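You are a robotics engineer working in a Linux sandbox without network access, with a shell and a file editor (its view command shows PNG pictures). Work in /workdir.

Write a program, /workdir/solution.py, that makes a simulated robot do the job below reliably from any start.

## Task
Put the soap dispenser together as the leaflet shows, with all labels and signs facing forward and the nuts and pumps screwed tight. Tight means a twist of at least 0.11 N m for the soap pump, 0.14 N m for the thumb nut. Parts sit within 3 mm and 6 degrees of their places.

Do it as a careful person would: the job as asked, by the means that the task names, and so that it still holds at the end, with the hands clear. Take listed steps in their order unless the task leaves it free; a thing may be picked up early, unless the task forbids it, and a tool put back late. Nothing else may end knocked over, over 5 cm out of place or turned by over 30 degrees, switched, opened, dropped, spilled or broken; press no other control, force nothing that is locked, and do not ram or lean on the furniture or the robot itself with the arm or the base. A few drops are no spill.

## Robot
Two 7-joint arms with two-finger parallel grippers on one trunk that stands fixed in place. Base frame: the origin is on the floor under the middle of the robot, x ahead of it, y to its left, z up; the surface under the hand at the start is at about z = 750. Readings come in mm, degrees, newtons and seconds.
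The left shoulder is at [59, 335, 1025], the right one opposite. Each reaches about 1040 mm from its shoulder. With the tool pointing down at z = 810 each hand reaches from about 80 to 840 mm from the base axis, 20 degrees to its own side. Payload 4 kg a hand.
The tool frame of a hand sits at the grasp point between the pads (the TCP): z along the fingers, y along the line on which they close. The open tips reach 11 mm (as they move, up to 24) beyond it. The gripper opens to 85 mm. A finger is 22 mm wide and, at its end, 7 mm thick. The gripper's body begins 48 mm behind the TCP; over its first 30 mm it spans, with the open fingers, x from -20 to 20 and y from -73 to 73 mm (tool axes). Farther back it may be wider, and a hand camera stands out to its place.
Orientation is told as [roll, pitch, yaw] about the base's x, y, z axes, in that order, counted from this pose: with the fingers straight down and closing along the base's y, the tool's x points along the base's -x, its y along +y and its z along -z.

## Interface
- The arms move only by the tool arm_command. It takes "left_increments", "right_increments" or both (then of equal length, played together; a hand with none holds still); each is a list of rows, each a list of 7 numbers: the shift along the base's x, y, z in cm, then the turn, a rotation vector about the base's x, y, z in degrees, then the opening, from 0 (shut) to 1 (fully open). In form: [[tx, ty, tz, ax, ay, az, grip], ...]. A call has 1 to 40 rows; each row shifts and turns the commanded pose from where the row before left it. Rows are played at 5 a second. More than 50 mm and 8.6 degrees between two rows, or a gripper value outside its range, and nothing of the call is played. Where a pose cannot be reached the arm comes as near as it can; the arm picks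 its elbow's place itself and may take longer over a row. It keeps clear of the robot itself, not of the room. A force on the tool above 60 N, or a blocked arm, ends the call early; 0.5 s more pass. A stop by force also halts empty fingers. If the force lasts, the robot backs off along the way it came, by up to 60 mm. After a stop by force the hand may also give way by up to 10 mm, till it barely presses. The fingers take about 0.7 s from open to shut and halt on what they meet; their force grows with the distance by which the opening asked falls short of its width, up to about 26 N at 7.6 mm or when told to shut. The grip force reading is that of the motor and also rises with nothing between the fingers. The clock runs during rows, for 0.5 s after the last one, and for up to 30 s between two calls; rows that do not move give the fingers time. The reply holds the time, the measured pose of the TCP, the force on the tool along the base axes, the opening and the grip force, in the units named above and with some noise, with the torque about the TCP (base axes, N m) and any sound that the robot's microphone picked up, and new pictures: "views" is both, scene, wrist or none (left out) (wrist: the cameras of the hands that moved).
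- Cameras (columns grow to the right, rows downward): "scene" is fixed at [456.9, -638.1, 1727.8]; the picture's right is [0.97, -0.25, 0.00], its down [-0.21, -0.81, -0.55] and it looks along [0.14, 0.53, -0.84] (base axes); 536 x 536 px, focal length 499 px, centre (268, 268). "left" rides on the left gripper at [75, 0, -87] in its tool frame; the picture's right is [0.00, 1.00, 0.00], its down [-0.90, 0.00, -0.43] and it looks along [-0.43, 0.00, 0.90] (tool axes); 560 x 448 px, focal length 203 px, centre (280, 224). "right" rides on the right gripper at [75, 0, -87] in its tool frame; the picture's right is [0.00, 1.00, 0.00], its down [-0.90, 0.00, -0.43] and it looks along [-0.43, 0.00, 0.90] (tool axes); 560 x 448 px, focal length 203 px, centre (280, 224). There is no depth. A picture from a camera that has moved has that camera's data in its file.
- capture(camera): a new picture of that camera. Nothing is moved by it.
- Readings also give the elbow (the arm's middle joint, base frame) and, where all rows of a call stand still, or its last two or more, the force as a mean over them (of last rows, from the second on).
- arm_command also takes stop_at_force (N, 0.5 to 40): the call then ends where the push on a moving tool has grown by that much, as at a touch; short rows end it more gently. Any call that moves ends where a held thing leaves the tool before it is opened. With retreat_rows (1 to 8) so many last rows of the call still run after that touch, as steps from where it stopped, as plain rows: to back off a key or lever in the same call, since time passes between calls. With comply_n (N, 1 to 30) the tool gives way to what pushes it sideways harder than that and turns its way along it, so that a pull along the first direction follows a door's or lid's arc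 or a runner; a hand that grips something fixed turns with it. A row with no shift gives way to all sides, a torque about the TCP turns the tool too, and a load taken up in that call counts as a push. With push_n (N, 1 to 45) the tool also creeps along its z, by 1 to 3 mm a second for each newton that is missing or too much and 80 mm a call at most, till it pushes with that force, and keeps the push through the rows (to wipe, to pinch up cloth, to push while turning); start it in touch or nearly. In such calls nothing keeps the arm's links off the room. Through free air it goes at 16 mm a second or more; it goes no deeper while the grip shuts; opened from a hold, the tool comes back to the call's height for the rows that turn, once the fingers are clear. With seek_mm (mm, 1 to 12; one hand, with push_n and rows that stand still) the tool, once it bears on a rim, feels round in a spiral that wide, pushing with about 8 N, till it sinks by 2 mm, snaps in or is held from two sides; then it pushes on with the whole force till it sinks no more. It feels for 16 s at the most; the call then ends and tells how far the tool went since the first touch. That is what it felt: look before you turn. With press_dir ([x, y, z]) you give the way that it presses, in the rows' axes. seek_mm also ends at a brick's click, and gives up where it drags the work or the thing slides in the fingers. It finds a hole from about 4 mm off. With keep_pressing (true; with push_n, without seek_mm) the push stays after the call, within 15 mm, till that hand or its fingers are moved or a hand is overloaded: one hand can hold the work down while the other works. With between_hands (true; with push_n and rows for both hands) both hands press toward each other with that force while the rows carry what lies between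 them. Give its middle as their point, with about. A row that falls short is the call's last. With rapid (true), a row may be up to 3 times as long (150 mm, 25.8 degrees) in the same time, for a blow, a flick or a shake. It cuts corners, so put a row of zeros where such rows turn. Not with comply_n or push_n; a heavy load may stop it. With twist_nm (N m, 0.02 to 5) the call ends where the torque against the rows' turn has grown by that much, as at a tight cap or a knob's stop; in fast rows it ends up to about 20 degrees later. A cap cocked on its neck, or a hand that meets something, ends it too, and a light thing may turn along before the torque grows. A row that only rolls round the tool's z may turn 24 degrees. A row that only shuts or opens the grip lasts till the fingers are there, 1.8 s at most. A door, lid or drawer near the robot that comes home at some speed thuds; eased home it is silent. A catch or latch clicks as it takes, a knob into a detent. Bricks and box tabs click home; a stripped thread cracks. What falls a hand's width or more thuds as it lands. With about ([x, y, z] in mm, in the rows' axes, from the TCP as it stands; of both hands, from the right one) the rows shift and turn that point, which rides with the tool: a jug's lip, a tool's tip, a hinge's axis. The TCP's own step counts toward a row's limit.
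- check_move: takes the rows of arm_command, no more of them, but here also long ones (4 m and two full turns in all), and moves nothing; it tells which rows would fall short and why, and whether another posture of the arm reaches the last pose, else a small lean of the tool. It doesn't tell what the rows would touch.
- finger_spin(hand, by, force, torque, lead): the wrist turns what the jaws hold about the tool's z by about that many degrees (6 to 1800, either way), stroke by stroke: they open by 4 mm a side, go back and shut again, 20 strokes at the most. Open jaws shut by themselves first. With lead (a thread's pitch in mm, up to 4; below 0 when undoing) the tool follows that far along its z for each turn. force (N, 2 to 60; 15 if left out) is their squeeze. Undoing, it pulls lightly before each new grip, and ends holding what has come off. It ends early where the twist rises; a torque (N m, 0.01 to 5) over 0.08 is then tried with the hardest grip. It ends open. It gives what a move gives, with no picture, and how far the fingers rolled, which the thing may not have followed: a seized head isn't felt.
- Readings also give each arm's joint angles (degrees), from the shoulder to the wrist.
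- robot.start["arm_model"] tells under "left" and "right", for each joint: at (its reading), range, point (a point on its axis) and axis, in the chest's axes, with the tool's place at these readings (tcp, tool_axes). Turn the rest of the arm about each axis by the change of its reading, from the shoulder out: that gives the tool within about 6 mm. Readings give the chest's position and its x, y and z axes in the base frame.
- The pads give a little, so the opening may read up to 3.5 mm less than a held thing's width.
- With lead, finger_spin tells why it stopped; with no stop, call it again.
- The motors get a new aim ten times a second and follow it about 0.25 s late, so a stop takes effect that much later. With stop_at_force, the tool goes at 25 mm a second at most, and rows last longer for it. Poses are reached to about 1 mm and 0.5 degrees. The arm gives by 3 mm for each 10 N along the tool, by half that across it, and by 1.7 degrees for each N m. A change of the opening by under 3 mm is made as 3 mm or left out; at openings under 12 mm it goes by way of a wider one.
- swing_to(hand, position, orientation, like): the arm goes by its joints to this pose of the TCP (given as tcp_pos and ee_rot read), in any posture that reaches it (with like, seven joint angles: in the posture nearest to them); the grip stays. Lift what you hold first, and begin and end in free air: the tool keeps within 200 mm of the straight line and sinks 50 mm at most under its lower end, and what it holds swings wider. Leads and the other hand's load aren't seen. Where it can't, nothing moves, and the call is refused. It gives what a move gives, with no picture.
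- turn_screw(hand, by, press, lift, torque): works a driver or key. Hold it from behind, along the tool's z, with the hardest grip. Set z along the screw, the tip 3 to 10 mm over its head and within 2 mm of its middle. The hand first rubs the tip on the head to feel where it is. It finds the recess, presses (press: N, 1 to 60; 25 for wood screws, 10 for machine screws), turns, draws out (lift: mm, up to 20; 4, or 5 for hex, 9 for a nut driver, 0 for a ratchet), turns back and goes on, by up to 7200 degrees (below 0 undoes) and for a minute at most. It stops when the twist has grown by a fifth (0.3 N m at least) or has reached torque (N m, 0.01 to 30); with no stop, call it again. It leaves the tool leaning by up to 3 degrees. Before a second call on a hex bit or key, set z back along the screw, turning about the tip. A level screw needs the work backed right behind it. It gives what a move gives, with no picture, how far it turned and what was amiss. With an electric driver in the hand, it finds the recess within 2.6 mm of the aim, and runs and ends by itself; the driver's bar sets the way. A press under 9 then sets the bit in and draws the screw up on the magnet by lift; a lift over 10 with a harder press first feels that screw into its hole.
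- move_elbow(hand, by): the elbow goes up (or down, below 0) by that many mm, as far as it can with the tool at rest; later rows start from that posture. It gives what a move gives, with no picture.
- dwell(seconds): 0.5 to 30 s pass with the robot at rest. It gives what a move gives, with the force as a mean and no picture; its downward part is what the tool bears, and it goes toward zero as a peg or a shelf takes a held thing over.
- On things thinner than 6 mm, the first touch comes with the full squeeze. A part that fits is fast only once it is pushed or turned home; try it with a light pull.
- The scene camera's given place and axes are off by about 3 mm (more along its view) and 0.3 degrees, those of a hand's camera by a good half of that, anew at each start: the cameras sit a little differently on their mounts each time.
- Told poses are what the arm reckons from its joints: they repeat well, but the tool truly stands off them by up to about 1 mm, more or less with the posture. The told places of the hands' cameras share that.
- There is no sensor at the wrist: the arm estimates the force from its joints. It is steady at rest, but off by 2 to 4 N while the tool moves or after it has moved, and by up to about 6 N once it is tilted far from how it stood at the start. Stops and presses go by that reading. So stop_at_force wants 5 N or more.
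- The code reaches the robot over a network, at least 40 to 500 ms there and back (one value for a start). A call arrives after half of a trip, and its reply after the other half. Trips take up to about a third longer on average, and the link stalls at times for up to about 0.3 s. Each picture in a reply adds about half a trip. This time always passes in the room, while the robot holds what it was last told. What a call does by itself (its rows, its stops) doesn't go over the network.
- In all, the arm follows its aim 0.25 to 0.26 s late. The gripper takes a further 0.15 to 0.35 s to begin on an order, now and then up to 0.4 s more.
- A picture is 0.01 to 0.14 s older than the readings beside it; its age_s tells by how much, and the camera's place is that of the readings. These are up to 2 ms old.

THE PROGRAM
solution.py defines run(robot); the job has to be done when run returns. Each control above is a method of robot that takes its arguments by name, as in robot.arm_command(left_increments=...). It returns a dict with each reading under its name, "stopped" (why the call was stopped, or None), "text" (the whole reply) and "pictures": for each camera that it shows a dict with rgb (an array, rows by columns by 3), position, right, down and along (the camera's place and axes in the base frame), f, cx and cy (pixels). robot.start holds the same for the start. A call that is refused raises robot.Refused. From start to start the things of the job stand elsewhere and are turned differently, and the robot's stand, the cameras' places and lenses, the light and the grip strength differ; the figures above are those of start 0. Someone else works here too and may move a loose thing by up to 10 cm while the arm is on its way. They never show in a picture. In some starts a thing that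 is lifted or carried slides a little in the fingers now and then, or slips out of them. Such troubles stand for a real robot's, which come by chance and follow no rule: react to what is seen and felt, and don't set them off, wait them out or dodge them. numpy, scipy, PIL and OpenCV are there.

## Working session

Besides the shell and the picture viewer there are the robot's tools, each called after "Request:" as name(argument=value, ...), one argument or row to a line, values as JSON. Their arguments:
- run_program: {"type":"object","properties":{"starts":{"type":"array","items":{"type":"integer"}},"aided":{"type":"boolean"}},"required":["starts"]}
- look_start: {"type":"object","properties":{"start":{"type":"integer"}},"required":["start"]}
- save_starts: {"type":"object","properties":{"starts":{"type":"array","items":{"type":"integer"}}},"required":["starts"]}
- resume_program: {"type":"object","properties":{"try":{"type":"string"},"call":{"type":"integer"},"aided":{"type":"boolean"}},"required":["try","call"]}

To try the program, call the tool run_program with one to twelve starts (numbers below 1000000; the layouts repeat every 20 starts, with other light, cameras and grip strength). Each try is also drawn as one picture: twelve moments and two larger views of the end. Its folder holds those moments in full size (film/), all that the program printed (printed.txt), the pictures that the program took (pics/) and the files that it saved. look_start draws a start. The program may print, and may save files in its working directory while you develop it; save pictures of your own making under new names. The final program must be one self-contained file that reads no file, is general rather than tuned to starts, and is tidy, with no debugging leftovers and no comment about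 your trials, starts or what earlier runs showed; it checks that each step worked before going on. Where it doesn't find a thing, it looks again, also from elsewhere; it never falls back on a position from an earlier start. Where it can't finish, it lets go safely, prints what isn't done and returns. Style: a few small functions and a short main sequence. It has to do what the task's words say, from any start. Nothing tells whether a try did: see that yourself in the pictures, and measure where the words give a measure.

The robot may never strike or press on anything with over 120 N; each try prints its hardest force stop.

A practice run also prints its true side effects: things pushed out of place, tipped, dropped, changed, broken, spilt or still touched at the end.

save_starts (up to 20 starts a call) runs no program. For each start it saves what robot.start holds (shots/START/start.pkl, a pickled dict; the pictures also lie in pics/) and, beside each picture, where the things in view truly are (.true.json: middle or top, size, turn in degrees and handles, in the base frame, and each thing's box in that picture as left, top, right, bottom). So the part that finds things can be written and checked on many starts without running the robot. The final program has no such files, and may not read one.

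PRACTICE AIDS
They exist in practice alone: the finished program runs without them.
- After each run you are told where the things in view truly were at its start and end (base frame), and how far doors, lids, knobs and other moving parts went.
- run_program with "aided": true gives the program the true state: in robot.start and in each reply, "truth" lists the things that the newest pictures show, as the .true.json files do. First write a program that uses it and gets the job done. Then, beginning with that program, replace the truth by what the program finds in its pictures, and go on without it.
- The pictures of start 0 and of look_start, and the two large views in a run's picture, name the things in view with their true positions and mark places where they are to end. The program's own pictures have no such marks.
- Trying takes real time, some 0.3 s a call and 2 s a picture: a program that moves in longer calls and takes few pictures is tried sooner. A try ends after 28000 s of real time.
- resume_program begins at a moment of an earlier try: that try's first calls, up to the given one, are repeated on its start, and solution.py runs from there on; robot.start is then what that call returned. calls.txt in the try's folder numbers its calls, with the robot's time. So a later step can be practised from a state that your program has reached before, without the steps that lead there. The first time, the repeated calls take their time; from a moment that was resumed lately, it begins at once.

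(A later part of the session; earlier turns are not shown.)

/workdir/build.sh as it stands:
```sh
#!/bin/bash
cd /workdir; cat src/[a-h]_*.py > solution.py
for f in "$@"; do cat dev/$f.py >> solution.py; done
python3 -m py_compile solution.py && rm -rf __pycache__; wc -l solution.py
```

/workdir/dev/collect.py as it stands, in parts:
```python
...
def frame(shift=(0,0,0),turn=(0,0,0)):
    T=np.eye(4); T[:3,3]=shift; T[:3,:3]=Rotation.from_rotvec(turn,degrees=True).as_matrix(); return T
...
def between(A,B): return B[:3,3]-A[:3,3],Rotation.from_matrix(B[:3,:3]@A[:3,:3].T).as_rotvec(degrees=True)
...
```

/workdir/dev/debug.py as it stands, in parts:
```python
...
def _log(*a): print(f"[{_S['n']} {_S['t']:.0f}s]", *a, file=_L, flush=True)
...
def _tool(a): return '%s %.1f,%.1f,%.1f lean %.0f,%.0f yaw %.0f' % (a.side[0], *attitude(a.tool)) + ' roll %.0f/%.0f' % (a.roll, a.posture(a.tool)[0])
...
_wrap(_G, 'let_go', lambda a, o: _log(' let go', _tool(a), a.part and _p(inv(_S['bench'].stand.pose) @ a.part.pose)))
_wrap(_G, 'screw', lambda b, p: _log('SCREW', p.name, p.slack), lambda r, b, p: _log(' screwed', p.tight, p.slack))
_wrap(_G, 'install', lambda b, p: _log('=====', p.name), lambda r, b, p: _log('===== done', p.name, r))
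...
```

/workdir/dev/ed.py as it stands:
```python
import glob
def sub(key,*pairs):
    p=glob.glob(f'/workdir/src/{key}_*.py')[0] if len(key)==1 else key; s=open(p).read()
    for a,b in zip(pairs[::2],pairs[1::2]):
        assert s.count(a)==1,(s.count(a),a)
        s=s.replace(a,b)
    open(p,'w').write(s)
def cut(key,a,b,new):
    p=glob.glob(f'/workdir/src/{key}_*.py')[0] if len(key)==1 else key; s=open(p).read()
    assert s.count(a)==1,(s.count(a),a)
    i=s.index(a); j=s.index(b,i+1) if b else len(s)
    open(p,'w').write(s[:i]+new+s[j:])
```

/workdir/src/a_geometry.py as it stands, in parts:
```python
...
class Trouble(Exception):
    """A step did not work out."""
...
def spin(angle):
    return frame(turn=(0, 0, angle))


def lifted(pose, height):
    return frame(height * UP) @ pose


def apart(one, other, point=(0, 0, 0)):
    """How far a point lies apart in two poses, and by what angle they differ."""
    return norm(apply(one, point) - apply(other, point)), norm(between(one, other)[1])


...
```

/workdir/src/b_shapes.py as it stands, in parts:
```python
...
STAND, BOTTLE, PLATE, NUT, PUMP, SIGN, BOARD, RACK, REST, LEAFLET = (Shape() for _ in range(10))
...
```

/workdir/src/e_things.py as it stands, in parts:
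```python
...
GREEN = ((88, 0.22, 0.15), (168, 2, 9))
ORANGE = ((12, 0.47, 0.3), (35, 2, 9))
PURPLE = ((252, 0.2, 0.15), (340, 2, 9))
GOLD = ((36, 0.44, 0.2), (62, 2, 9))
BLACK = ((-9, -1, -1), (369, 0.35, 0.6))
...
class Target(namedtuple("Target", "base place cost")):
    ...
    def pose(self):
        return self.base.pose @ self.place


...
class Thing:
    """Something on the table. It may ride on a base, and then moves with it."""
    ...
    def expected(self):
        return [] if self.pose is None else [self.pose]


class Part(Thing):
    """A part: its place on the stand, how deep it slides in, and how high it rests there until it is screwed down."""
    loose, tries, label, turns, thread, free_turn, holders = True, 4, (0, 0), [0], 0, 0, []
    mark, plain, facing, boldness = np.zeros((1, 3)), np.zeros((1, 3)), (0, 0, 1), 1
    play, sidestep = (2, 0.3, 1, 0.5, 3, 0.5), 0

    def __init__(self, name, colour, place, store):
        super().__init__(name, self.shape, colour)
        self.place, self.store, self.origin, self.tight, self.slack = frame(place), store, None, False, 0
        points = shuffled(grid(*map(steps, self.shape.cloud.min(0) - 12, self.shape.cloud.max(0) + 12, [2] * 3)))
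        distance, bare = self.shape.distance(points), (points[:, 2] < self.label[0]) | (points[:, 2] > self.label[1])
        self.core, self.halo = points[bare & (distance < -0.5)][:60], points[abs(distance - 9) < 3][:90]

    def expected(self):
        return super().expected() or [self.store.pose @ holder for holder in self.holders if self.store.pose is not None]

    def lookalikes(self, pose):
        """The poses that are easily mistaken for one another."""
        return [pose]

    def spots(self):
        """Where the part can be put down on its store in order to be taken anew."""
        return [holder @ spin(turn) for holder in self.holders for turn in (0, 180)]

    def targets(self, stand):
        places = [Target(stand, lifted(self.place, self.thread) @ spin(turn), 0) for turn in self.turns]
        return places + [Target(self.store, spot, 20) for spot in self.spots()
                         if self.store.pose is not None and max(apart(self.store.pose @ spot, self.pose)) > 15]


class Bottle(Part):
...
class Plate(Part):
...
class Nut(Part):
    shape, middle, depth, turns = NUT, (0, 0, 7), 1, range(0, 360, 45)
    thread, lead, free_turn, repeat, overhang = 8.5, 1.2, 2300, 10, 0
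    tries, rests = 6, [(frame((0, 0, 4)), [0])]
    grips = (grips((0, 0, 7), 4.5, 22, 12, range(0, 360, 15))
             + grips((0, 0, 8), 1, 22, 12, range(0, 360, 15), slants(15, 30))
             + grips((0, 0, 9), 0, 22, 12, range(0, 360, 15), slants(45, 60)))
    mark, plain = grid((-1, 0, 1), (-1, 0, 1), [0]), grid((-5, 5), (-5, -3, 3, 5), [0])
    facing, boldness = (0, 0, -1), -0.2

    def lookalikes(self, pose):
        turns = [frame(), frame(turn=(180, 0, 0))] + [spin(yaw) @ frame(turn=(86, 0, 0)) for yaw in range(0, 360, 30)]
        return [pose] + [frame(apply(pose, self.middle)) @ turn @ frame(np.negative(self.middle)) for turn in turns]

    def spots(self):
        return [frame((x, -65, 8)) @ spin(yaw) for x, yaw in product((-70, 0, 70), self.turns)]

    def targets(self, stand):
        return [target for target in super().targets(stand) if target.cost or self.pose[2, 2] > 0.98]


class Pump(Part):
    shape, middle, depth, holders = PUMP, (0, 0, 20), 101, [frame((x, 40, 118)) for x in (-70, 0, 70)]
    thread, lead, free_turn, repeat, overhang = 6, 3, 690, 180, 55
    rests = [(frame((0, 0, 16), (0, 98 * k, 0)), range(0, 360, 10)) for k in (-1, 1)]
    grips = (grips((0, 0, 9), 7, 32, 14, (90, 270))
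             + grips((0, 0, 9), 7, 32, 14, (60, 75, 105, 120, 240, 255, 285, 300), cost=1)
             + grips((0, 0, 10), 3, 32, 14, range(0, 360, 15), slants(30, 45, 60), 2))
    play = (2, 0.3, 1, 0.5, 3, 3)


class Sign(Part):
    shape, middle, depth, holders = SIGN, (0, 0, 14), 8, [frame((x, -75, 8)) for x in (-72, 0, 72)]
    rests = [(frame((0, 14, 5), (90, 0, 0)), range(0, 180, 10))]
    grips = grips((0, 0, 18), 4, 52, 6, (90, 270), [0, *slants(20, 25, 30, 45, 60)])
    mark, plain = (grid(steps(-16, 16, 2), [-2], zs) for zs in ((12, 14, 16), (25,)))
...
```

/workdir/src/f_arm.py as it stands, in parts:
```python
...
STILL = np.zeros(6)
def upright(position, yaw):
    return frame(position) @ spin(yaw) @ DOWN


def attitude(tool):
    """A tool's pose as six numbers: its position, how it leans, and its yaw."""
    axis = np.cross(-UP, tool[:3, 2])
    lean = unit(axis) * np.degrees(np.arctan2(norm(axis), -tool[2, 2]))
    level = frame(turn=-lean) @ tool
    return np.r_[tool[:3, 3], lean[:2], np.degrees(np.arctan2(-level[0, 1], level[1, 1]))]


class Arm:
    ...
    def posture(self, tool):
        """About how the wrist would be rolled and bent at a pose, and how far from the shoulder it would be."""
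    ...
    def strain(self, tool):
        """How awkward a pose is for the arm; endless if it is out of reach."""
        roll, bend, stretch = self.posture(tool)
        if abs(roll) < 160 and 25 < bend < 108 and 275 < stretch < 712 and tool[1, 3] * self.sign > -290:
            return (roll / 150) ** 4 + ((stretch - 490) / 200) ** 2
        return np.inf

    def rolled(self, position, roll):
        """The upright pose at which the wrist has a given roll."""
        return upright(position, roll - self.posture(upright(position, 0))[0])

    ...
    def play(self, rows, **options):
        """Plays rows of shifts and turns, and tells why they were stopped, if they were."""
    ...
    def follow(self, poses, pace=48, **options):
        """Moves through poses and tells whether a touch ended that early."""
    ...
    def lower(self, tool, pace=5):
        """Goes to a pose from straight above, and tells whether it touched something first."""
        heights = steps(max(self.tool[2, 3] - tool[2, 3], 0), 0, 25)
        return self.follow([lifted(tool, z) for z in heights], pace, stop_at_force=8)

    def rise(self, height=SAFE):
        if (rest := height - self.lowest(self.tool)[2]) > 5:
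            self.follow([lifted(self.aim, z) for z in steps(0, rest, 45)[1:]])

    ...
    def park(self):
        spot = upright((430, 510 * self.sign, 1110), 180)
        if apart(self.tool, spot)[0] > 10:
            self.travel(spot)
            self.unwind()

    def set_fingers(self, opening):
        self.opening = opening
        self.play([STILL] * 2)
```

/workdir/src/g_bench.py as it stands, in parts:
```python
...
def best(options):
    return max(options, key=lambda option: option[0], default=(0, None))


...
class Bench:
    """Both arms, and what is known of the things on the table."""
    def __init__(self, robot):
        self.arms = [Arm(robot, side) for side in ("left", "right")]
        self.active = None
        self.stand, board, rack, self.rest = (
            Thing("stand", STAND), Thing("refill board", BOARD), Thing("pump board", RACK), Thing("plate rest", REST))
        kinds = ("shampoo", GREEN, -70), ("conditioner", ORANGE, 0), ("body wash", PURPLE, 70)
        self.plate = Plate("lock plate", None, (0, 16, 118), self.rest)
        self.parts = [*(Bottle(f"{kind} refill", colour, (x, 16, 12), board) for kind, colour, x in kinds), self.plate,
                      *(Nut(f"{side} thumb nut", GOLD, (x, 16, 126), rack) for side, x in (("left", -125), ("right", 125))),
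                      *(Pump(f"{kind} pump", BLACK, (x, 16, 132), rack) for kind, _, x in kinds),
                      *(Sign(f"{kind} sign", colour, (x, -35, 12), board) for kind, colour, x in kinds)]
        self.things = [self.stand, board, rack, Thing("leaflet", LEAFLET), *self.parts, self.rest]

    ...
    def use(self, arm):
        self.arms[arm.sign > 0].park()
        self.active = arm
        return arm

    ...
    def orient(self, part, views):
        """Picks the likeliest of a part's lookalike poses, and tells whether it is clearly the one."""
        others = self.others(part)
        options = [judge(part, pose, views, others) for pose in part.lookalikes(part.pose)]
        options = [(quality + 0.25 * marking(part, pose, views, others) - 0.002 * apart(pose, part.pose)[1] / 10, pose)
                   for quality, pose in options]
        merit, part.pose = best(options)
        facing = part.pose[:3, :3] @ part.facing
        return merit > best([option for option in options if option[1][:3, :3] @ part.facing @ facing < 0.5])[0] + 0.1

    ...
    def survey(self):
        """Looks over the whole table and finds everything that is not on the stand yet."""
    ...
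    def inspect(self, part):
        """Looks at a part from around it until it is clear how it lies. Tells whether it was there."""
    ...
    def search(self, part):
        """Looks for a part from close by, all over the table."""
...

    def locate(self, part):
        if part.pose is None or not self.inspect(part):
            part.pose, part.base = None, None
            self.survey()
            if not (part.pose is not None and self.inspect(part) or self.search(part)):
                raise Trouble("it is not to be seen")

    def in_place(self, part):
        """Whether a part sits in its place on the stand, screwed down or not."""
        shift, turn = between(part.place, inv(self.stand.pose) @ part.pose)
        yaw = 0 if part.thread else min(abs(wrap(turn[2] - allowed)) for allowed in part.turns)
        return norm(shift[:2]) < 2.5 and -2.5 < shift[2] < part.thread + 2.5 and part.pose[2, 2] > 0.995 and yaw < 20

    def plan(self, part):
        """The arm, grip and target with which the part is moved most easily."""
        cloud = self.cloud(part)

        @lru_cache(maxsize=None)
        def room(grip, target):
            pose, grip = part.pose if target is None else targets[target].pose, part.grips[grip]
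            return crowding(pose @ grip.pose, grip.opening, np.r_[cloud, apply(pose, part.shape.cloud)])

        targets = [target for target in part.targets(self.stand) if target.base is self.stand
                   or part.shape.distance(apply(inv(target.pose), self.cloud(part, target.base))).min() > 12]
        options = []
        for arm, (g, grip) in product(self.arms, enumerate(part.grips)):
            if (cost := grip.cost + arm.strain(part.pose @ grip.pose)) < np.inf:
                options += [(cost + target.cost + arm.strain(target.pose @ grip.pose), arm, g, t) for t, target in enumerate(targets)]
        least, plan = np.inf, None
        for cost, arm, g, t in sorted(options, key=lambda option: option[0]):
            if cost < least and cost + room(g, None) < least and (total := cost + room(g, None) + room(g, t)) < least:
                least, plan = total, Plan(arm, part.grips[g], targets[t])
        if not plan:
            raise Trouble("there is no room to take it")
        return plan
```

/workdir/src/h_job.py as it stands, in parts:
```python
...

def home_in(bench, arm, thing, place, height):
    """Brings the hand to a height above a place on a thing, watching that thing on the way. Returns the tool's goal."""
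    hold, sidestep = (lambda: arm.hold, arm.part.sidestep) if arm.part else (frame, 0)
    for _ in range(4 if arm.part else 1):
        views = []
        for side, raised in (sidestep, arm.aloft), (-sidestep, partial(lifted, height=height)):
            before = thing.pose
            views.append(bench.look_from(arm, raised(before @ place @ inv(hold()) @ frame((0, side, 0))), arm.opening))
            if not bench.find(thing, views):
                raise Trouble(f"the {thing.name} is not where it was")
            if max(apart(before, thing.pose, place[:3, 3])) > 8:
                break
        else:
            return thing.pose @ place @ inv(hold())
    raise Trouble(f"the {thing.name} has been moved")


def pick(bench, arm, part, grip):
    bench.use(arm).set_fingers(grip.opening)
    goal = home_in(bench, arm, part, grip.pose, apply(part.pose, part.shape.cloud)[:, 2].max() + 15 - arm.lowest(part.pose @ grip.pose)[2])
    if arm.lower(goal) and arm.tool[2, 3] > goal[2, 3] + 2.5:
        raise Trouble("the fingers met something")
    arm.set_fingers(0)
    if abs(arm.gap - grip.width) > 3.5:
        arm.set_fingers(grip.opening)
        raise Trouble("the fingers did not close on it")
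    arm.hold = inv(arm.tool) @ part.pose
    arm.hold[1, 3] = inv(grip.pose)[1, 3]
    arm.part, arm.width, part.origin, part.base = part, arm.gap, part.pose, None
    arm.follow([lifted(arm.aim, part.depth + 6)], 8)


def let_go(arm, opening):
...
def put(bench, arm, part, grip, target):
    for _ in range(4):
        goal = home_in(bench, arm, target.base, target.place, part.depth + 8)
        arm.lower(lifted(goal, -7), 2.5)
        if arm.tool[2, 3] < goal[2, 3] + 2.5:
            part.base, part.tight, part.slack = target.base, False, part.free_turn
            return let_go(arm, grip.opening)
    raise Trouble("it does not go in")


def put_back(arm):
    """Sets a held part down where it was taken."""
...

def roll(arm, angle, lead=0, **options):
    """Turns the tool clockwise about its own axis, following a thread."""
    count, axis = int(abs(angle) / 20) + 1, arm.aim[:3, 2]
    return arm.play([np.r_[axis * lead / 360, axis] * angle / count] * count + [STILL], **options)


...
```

```bash
cd /workdir && python3 - <<'E'
import sys; sys.path.insert(0,'dev'); sys.dont_write_bytecode=True
from ed import *
cut('h','def roll(',None,'''def roll(arm, angle, lead=0, pace=20, **options):
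    """Turns the tool clockwise about its own axis, following a thread."""
    count, axis = int(abs(angle) / pace) + 1, arm.aim[:3, 2]
    return arm.play([np.r_[axis * lead / 360, axis] * angle / count] * count + [STILL], **options)


def stroke(arm, part, grip, position, angle, pace):
    """Takes a threaded part, turns it and lets go. Tells whether it resisted."""
    if arm.lower(upright(position, attitude(arm.aim)[5])) and arm.tool[2, 3] > position[2] + 2.5:
        raise Trouble("the fingers met something")
    close_on(arm, grip)
    before = attitude(arm.tool)[5]
    resisted = "torque" in (roll(arm, angle, part.lead, pace, twist_nm=TWIST) or "")
    part.pose = part.pose @ spin(attitude(arm.tool)[5] - before)
    arm.set_fingers(grip.opening)
    return resisted


def screw(bench, part):
    """Turns a part down its thread until it resists, and then tries once more, slowly, that it is tight."""
    stand = bench.stand
    place = part.place @ spin(between(stand.pose, part.pose)[1][2])
    _, arm, grip = best((-grip.cost - abs(arm.posture(stand.pose @ place @ grip.pose)[0]) / 300
                         - arm.strain(arm.rolled(part.pose[:3, 3], 0)), arm, grip)
                        for arm, grip in product(bench.arms, part.grips) if grip.pose[2, 2] < -0.99)
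    bench.use(arm).set_fingers(grip.opening)
    position = home_in(bench, arm, stand, lifted(place, 1) @ grip.pose, 30 + part.overhang)[:3, 3]
    for _ in range(part.strokes):
        if stroke(arm, part, grip, position, max(arm.posture(arm.tool)[0] + part.sweep / 2, 10), part.pace):
            part.tight = stroke(arm, part, grip, position, 24, 5)
            break
        if part.overhang:
            arm.follow([lifted(arm.aim, part.overhang)])
        roll(arm, -part.sweep)
    part.pose = stand.pose @ part.place @ spin(between(stand.pose, part.pose)[1][2])
    let_go(arm, grip.opening)


def install(bench, part):
    for _ in range(10):
        try:
            if not bench.locate(part):
                return False
            if not bench.in_place(part):
                arm, grip, target = bench.plan(part)
                pick(bench, arm, part, grip)
                put(bench, arm, part, grip, target)
            elif part.thread and not part.tight:
                screw(bench, part)
            else:
                return True
        except Trouble as trouble:
            print(f"{part.name}: {trouble}")
            for arm in bench.arms:
                if arm.part:
                    put_back(arm)
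                arm.rise()


def run(robot):
    bench = Bench(robot)
    bench.survey()
    for part in bench.parts:
        if not install(bench, part):
            break
    for arm in bench.arms:
        arm.park()
''')
sub('h','''    arm.set_fingers(0)
    if abs(arm.gap - grip.width) > 3.5:
        arm.set_fingers(grip.opening)
        raise Trouble("the fingers did not close on it")
    arm.hold =''','''    close_on(arm, grip)
    arm.hold =''','def pick(','''def close_on(arm, grip):
    arm.set_fingers(0)
    if abs(arm.gap - grip.width) > 3.5:
        arm.set_fingers(grip.opening)
        raise Trouble("the fingers did not close on it")


def pick(''',"part.base, part.tight, part.slack = target.base, False, part.free_turn","part.base, part.tight = target.base, False",
"def home_in(","TWIST = 0.18\n\n\ndef home_in(")
sub('e',"thread, lead, free_turn, repeat, overhang = 8.5, 1.2, 2300, 10, 0","thread, lead, strokes, sweep, pace, overhang = 7, 1.2, 13, 230, 23, 0",
"thread, lead, free_turn, repeat, overhang = 6, 3, 690, 180, 55","thread, lead, strokes, sweep, pace, overhang = 6, 3, 7, 180, 15, 55",
"thread, free_turn, holders = True, 4, (0, 0), [0], 0, 0, []","thread, holders = True, 4, (0, 0), [0], 0, []",
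"def __init__(self, name, colour, place, store):","def __init__(self, name, colour, stand, place, store):",
"self.place, self.store, self.origin, self.tight, self.slack = frame(place), store, None, False, 0","self.stand, self.place, self.store, self.origin, self.tight = stand, frame(place), store, None, False",
"""        return super().expected() or [self.store.pose @ holder for holder in self.holders if self.store.pose is not None]
""","""        holders = [self.store.pose @ holder for holder in self.holders if self.store.pose is not None]
        own = [self.stand.pose @ lifted(self.place, z) for z in {0, self.thread} if self.origin is not None]
        return super().expected() or holders + own
""",
"""    def targets(self, stand):
        places = [Target(stand, ""","""    def targets(self):
        places = [Target(self.stand, """,
"""    def targets(self, stand):
        return [target for target in super().targets(stand)""","""    def targets(self):
        return [target for target in super().targets()""",
"""    play = (2, 0.3, 1, 0.5, 3, 3)


class Sign""","""    play = (2, 0.3, 1, 0.5, 3, 3)

    def lookalikes(self, pose):
        return [pose @ spin(angle) for angle in range(0, 360, 20)]


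class Sign""")
cut('g','        self.stand, board, rack','        self.things','''        self.stand = stand = Thing("stand", STAND)
        board, rack, self.rest = Thing("refill board", BOARD), Thing("pump board", RACK), Thing("plate rest", REST)
        kinds = ("shampoo", GREEN, -70), ("conditioner", ORANGE, 0), ("body wash", PURPLE, 70)
        self.plate = Plate("lock plate", None, stand, (0, 16, 118), self.rest)
        self.parts = [*(Bottle(f"{kind} refill", colour, stand, (x, 16, 12), board) for kind, colour, x in kinds),
                      self.plate,
                      Nut("left thumb nut", GOLD, stand, (-125, 16, 126), rack),
                      Nut("right thumb nut", GOLD, stand, (125, 16, 126), rack),
                      *(Pump(f"{kind} pump", BLACK, stand, (x, 16, 132), rack) for kind, _, x in kinds),
                      *(Sign(f"{kind} sign", colour, stand, (x, -35, 12), board) for kind, colour, x in kinds)]
''')
cut('g','    def locate(','    def in_place','''    def locate(self, part):
        """Makes sure of where a part is, and searches for it if it has gone."""
        if part.pose is not None and self.inspect(part):
            return True
        part.pose, part.base = None, None
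        self.survey()
        return part.pose is not None and self.inspect(part) or self.search(part)

''')
sub('g',"part.targets(self.stand)","part.targets()","- 0.002 * apart(pose, part.pose)[1] / 10","- 0.02 * (apart(pose, part.pose)[1] > 12)")
sub('dev/debug.py',"p.name, p.slack)","p.name)","p.tight, p.slack))","p.tight))\n_wrap(_G, 'stroke', lambda a, *k: _S.update(y=attitude(a.tool)[5]), lambda r, a, p, g, pos, ang, pace: _log('  stroke', '%.0f/%.0f' % ((_S['y'] - attitude(a.tool)[5] + 10) % 360 - 10, ang), r, _tool(a)))")
E
./build.sh debug
```

```text
1138 solution.py
```

Request:
run_program(
  starts=[0,1,3,5,7,13],
  aided=true,
)

```text
start 0: the program ran to its end; ended at 1675 s after 629 calls; force stops 0; side effects: none; picture: runs/020_start0/film.png
truly, at the start (base frame, mm): dispenser stand middle [540.0, -50.0, 817.0], turned -131.0 degrees; shampoo refill middle [605.0, 151.0, 825.0], turned -177.0 degrees; shampoo sign middle [530.0, 220.0, 772.0], turned -90.0 degrees; conditioner refill middle [645.0, 298.0, 825.0], turned -95.0 degrees; conditioner sign middle [530.0, 148.0, 772.0], turned -90.0 degrees; body wash refill middle [665.0, 220.0, 825.0], turned -87.0 degrees; body wash sign middle [530.0, 292.0, 772.0], turned -90.0 degrees; lock plate middle [720.0, -95.0, 774.0], turned -90.0 degrees; soap pump middle [640.0, -319.0, 842.0], turned -90.0 degrees; soap pump middle [640.0, -389.0, 842.0], turned -90.0 degrees; soap pump middle [639.0, -459.0, 842.0], turned -90.0 degrees; thumb nut middle [700.0, -515.0, 761.0], turned 26.0 degrees; thumb nut middle [575.0, -324.0, 765.0], turned 157.0 degrees; refill board middle [605.0, 220.0, 758.0], turned -90.0 degrees; pump board middle [608.0, -389.0, 809.0],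 turned -90.0 degrees
truly, at the end (base frame, mm): dispenser stand middle [539.0, -50.0, 817.0], turned -131.0 degrees; shampoo refill middle [596.0, -7.0, 829.0], turned -133.0 degrees; shampoo sign middle [530.0, 220.0, 772.0], turned -90.0 degrees; conditioner refill middle [549.0, -60.0, 829.0], turned -131.0 degrees; conditioner sign middle [530.0, 148.0, 772.0], turned -90.0 degrees; body wash refill middle [504.0, -112.0, 829.0], turned -131.0 degrees; body wash sign middle [530.0, 292.0, 772.0], turned -90.0 degrees; lock plate middle [551.0, -59.0, 872.0], turned -131.0 degrees; soap pump middle [588.0, -6.0, 856.0], turned -96.0 degrees; soap pump middle [640.0, -389.0, 842.0], turned -90.0 degrees; soap pump middle [639.0, -459.0, 842.0], turned -90.0 degrees; thumb nut middle [467.0, -153.0, 883.0], turned -116.0 degrees; thumb nut middle [632.0, 35.0, 883.0], turned 156.0 degrees; pump board middle [608.0, -389.0, 809.0], turned -90.0 degrees
right thumb nut: there is no room to take it
right thumb nut: there is no room to take it

start 1: the program ran to its end; ended at 2165 s after 922 calls; force stops 0; side effects: none; picture: runs/020_start1/film.png
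truly, at the start (base frame, mm): dispenser stand middle [470.0, -117.0, 817.0], turned 92.0 degrees; shampoo refill middle [533.0, 130.0, 825.0], turned -83.0 degrees; shampoo sign middle [427.0, 207.0, 772.0], turned -89.0 degrees; conditioner refill middle [541.0, 287.0, 825.0], turned -94.0 degrees; conditioner sign middle [428.0, 135.0, 772.0], turned -89.0 degrees; body wash refill middle [562.0, 209.0, 825.0], turned -86.0 degrees; body wash sign middle [426.0, 279.0, 772.0], turned -89.0 degrees; lock plate middle [600.0, -83.0, 774.0], turned -83.0 degrees; soap pump middle [543.0, -345.0, 842.0], turned -99.0 degrees; soap pump middle [533.0, -414.0, 842.0], turned -99.0 degrees; soap pump middle [522.0, -483.0, 842.0], turned -99.0 degrees; thumb nut middle [417.0, -482.0, 765.0], turned 130.0 degrees; pump board middle [501.0, -409.0, 809.0], turned -99.0 degrees; refill board middle [502.0, 208.0, 758.0], turned -89.0 degrees; plate rest middle [600.0, -83.0, 760.0], turned -83.0 degrees; dispenser leaflet middle [808.0, -133.0, 883.0], turned -95.0 degrees
truly, at the end (base frame, mm): dispenser stand middle [469.0, -117.0, 817.0], turned 92.0 degrees; shampoo refill middle [455.0, -187.0, 829.0], turned 92.0 degrees; shampoo sign middle [427.0, 207.0, 772.0], turned -89.0 degrees; conditioner refill middle [454.0, -118.0, 829.0], turned 92.0 degrees; conditioner sign middle [428.0, 135.0, 772.0], turned -89.0 degrees; body wash refill middle [452.0, -48.0, 829.0], turned 92.0 degrees; body wash sign middle [426.0, 279.0, 772.0], turned -89.0 degrees; lock plate middle [453.0, -117.0, 872.0], turned -88.0 degrees; soap pump middle [543.0, -345.0, 842.0], turned -99.0 degrees; soap pump middle [533.0, -414.0, 842.0], turned -99.0 degrees; soap pump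 middle [522.0, -483.0, 842.0], turned -99.0 degrees; thumb nut middle [584.0, -524.0, 765.0], turned 61.0 degrees; thumb nut middle [457.0, -243.0, 883.0], turned 174.0 degrees; pump board middle [501.0, -409.0, 809.0], turned -99.0 degrees
right thumb nut: it does not go in
right thumb nut: it does not go in
right thumb nut: it does not go in
right thumb nut: it does not go in
right thumb nut: it does not go in
right thumb nut: it does not go in
right thumb nut: it does not go in
right thumb nut: it does not go in
right thumb nut: it does not go in
right thumb nut: it does not go in

start 3: the program ran to its end; ended at 1800 s after 690 calls; force stops 0; side effects: none; picture: runs/020_start3/film.png
truly, at the start (base frame, mm): dispenser stand middle [377.0, -69.0, 817.0], turned -123.0 degrees; shampoo refill middle [435.0, 199.0, 825.0], turned 74.0 degrees; shampoo sign middle [380.0, 220.0, 772.0], turned -90.0 degrees; conditioner refill middle [495.0, 298.0, 825.0], turned -95.0 degrees; conditioner sign middle [380.0, 148.0, 772.0], turned -90.0 degrees; body wash refill middle [515.0, 220.0, 825.0], turned -87.0 degrees; body wash sign middle [380.0, 292.0, 772.0], turned -90.0 degrees; lock plate middle [565.0, -89.0, 774.0], turned -87.0 degrees; soap pump middle [508.0, -306.0, 842.0], turned -96.0 degrees; soap pump middle [501.0, -375.0, 842.0], turned -96.0 degrees; soap pump middle [495.0, -445.0, 842.0], turned -96.0 degrees; thumb nut middle [369.0, -470.0, 765.0], turned -142.0 degrees; thumb nut middle [346.0, -393.0, 757.0], turned -119.0 degrees; pump board middle [470.0, -372.0, 809.0], turned -96.0 degrees; refill board middle [455.0, 220.0, 758.0], turned -90.0 degrees; dispenser leaflet middle [755.0, -184.0, 883.0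], turned -98.0 degrees
truly, at the end (base frame, mm): dispenser stand middle [375.0, -67.0, 817.0], turned -122.0 degrees; shampoo refill middle [424.0, -15.0, 829.0], turned -121.0 degrees; shampoo sign middle [380.0, 220.0, 772.0], turned -90.0 degrees; conditioner refill middle [387.0, -74.0, 829.0], turned -123.0 degrees; conditioner sign middle [380.0, 148.0, 772.0], turned -90.0 degrees; body wash refill middle [350.0, -134.0, 829.0], turned -122.0 degrees; body wash sign middle [380.0, 292.0, 772.0], turned -90.0 degrees; lock plate middle [388.0, -75.0, 872.0], turned -122.0 degrees; soap pump middle [418.0, -10.0, 855.0], turned -127.0 degrees; soap pump middle [501.0, -375.0, 842.0], turned -96.0 degrees; soap pump middle [495.0, -445.0, 842.0], turned -96.0 degrees; thumb nut middle [321.0, -181.0, 887.0], turned -5.0 degrees; thumb nut middle [454.0, 31.0, 884.0], turned 48.0 degrees; pump board middle [470.0, -372.0, 809.0], turned -96.0 degrees

start 5: the program ran to its end; ended at 1460 s after 568 calls; force stops 0; side effects: none; picture: runs/020_start5/film.png
truly, at the start (base frame, mm): dispenser stand middle [449.0, -37.0, 817.0], turned -81.0 degrees; shampoo refill middle [474.0, 162.0, 825.0], turned 81.0 degrees; shampoo sign middle [430.0, 270.0, 772.0], turned -90.0 degrees; conditioner refill middle [545.0, 348.0, 825.0], turned -95.0 degrees; conditioner sign middle [430.0, 198.0, 772.0], turned -90.0 degrees; body wash refill middle [565.0, 270.0, 825.0], turned -87.0 degrees; body wash sign middle [430.0, 342.0, 772.0], turned -90.0 degrees; lock plate middle [616.0, -18.0, 774.0], turned -80.0 degrees; soap pump middle [526.0, -306.0, 842.0], turned -82.0 degrees; soap pump middle [536.0, -375.0, 842.0], turned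 -82.0 degrees; soap pump middle [546.0, -445.0, 842.0], turned -82.0 degrees; thumb nut middle [440.0, -473.0, 765.0], turned 37.0 degrees; thumb nut middle [500.0, -238.0, 757.0], turned -119.0 degrees; refill board middle [505.0, 270.0, 758.0], turned -90.0 degrees; pump board middle [504.0, -380.0, 809.0], turned -82.0 degrees; plate rest middle [616.0, -18.0, 760.0], turned -80.0 degrees
truly, at the end (base frame, mm): dispenser stand middle [447.0, -38.0, 817.0], turned -82.0 degrees; shampoo refill middle [453.0, 33.0, 829.0], turned -83.0 degrees; shampoo sign middle [430.0, 270.0, 772.0], turned -90.0 degrees; conditioner refill middle [462.0, -37.0, 829.0], turned -82.0 degrees; conditioner sign middle [430.0, 198.0, 772.0], turned -90.0 degrees; body wash refill middle [472.0, -106.0, 829.0], turned -82.0 degrees; body wash sign middle [430.0, 342.0, 772.0], turned -90.0 degrees; lock plate middle [461.0, -35.0, 872.0], turned -82.0 degrees; soap pump middle [450.0, 26.0, 856.0], turned -19.0 degrees; soap pump middle [536.0, -375.0, 842.0], turned -82.0 degrees; soap pump middle [546.0, -445.0, 842.0], turned -82.0 degrees; thumb nut middle [445.0, 88.0, 888.0], turned 54.0 degrees; thumb nut middle [479.0, -160.0, 883.0], turned 112.0 degrees; pump board middle [504.0, -380.0, 809.0], turned -82.0 degrees; refill board middle [505.0, 270.0, 758.0], turned -90.0 degrees

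start 7: the program ran to its end; ended at 1337 s after 512 calls; force stops 0; side effects: none; picture: runs/020_start7/film.png
truly, at the start (base frame, mm): dispenser stand middle [406.0, -63.0, 817.0], turned 96.0 degrees; shampoo refill middle [471.0, 170.0, 825.0], turned -169.0 degrees; shampoo sign middle [330.0, 270.0, 772.0], turned -90.0 degrees; conditioner refill middle [445.0, 348.0, 825.0], turned -95.0 degrees; conditioner sign middle [330.0, 198.0, 772.0], turned -90.0 degrees; body wash refill middle [465.0, 270.0, 825.0], turned -87.0 degrees; body wash sign middle [330.0, 342.0, 772.0], turned -90.0 degrees; lock plate middle [520.0, -45.0, 774.0], turned -90.0 degrees; soap pump middle [469.0, -295.0, 842.0], turned -80.0 degrees; soap pump middle [482.0, -364.0, 842.0], turned -80.0 degrees; soap pump middle [494.0, -433.0, 842.0], turned -80.0 degrees; thumb nut middle [404.0, -360.0, 765.0], turned 137.0 degrees; thumb nut middle [414.0, -470.0, 765.0], turned 156.0 degrees; refill board middle [405.0, 270.0, 758.0], turned -90.0 degrees; pump board middle [450.0, -370.0, 809.0], turned -80.0 degrees; plate rest middle [520.0, -45.0, 760.0], turned -90.0 degrees
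truly, at the end (base frame, mm): dispenser stand middle [406.0, -63.0, 817.0], turned 96.0 degrees; shampoo refill middle [462.0, 180.0, 825.0], turned -171.0 degrees; shampoo sign middle [330.0, 270.0, 772.0], turned -90.0 degrees; conditioner refill middle [445.0, 348.0, 825.0], turned -95.0 degrees; conditioner sign middle [330.0, 198.0, 772.0], turned -90.0 degrees; body wash refill middle [465.0, 270.0, 825.0], turned -87.0 degrees; body wash sign middle [330.0, 342.0, 772.0], turned -90.0 degrees; lock plate middle [520.0, -45.0, 774.0], turned -90.0 degrees; soap pump middle [469.0, -295.0, 842.0], turned -80.0 degrees; soap pump middle [482.0, -364.0, 842.0], turned -80.0 degrees; soap pump middle [494.0, -433.0, 842.0], turned -80.0 degrees; thumb nut middle [404.0, -360.0, 765.0], turned 137.0 degrees; thumb nut middle [414.0, -470.0, 765.0], turned 156.0 degrees; pump board middle [450.0, -370.0, 809.0], turned -80.0 degrees; refill board middle [405.0, 270.0, 758.0], turned -90.0 degrees
shampoo refill: it does not go in
shampoo refill: it does not go in
shampoo refill: it does not go in
shampoo refill: it does not go in
shampoo refill: it does not go in
shampoo refill: it does not go in
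shampoo refill: it does not go in
shampoo refill: it does not go in
shampoo refill: it does not go in
shampoo refill: it does not go in

start 13: the program ran to its end; ended at 2030 s after 687 calls; force stops 0; side effects: none; picture: runs/020_start13/film.png
truly, at the start (base frame, mm): dispenser stand middle [558.0, -24.0, 817.0], turned -88.0 degrees; shampoo refill middle [542.0, 256.0, 825.0], turned -1.0 degrees; shampoo sign middle [480.0, 320.0, 772.0], turned -90.0 degrees; conditioner refill middle [595.0, 398.0, 825.0], turned -95.0 degrees; conditioner sign middle [480.0, 248.0, 772.0], turned -90.0 degrees; body wash refill middle [615.0, 320.0, 825.0], turned -87.0 degrees; body wash sign middle [480.0, 392.0, 772.0], turned -90.0 degrees; lock plate middle [702.0, -47.0, 774.0], turned -81.0 degrees; soap pump middle [609.0, -268.0, 842.0], turned -99.0 degrees; soap pump middle [597.0, -337.0, 842.0], turned -99.0 degrees; soap pump middle [586.0, -407.0, 842.0], turned -99.0 degrees; thumb nut middle [664.0, -348.0, 765.0], turned 45.0 degrees; thumb nut middle [488.0, -216.0, 765.0], turned 167.0 degrees; refill board middle [555.0, 320.0, 758.0], turned -90.0 degrees; pump board middle [566.0, -332.0, 809.0], turned -99.0 degrees
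truly, at the end (base frame, mm): dispenser stand middle [558.0, -23.0, 817.0], turned -89.0 degrees; shampoo refill middle [571.0, 47.0, 829.0], turned -87.0 degrees; shampoo sign middle [480.0, 320.0, 772.0], turned -90.0 degrees; conditioner refill middle [573.0, -23.0, 829.0], turned -87.0 degrees; conditioner sign middle [480.0, 248.0, 772.0], turned -90.0 degrees; body wash refill middle [575.0, -93.0, 829.0], turned -87.0 degrees; body wash sign middle [480.0, 392.0, 772.0], turned -90.0 degrees; lock plate middle [572.0, -23.0, 872.0], turned -88.0 degrees; soap pump middle [577.0, 52.0, 857.0], turned 129.0 degrees; soap pump middle [597.0, -337.0, 842.0], turned -99.0 degrees; soap pump middle [565.0, -23.0, 855.0], turned -90.0 degrees; thumb nut middle [576.0, -148.0, 883.0], turned 171.0 degrees; thumb nut middle [570.0, 102.0, 887.0], turned -90.0 degrees; pump board middle [566.0, -332.0, 809.0], turned -99.0 degrees; refill board middle [555.0, 320.0, 758.0], turned -90.0 degrees
```

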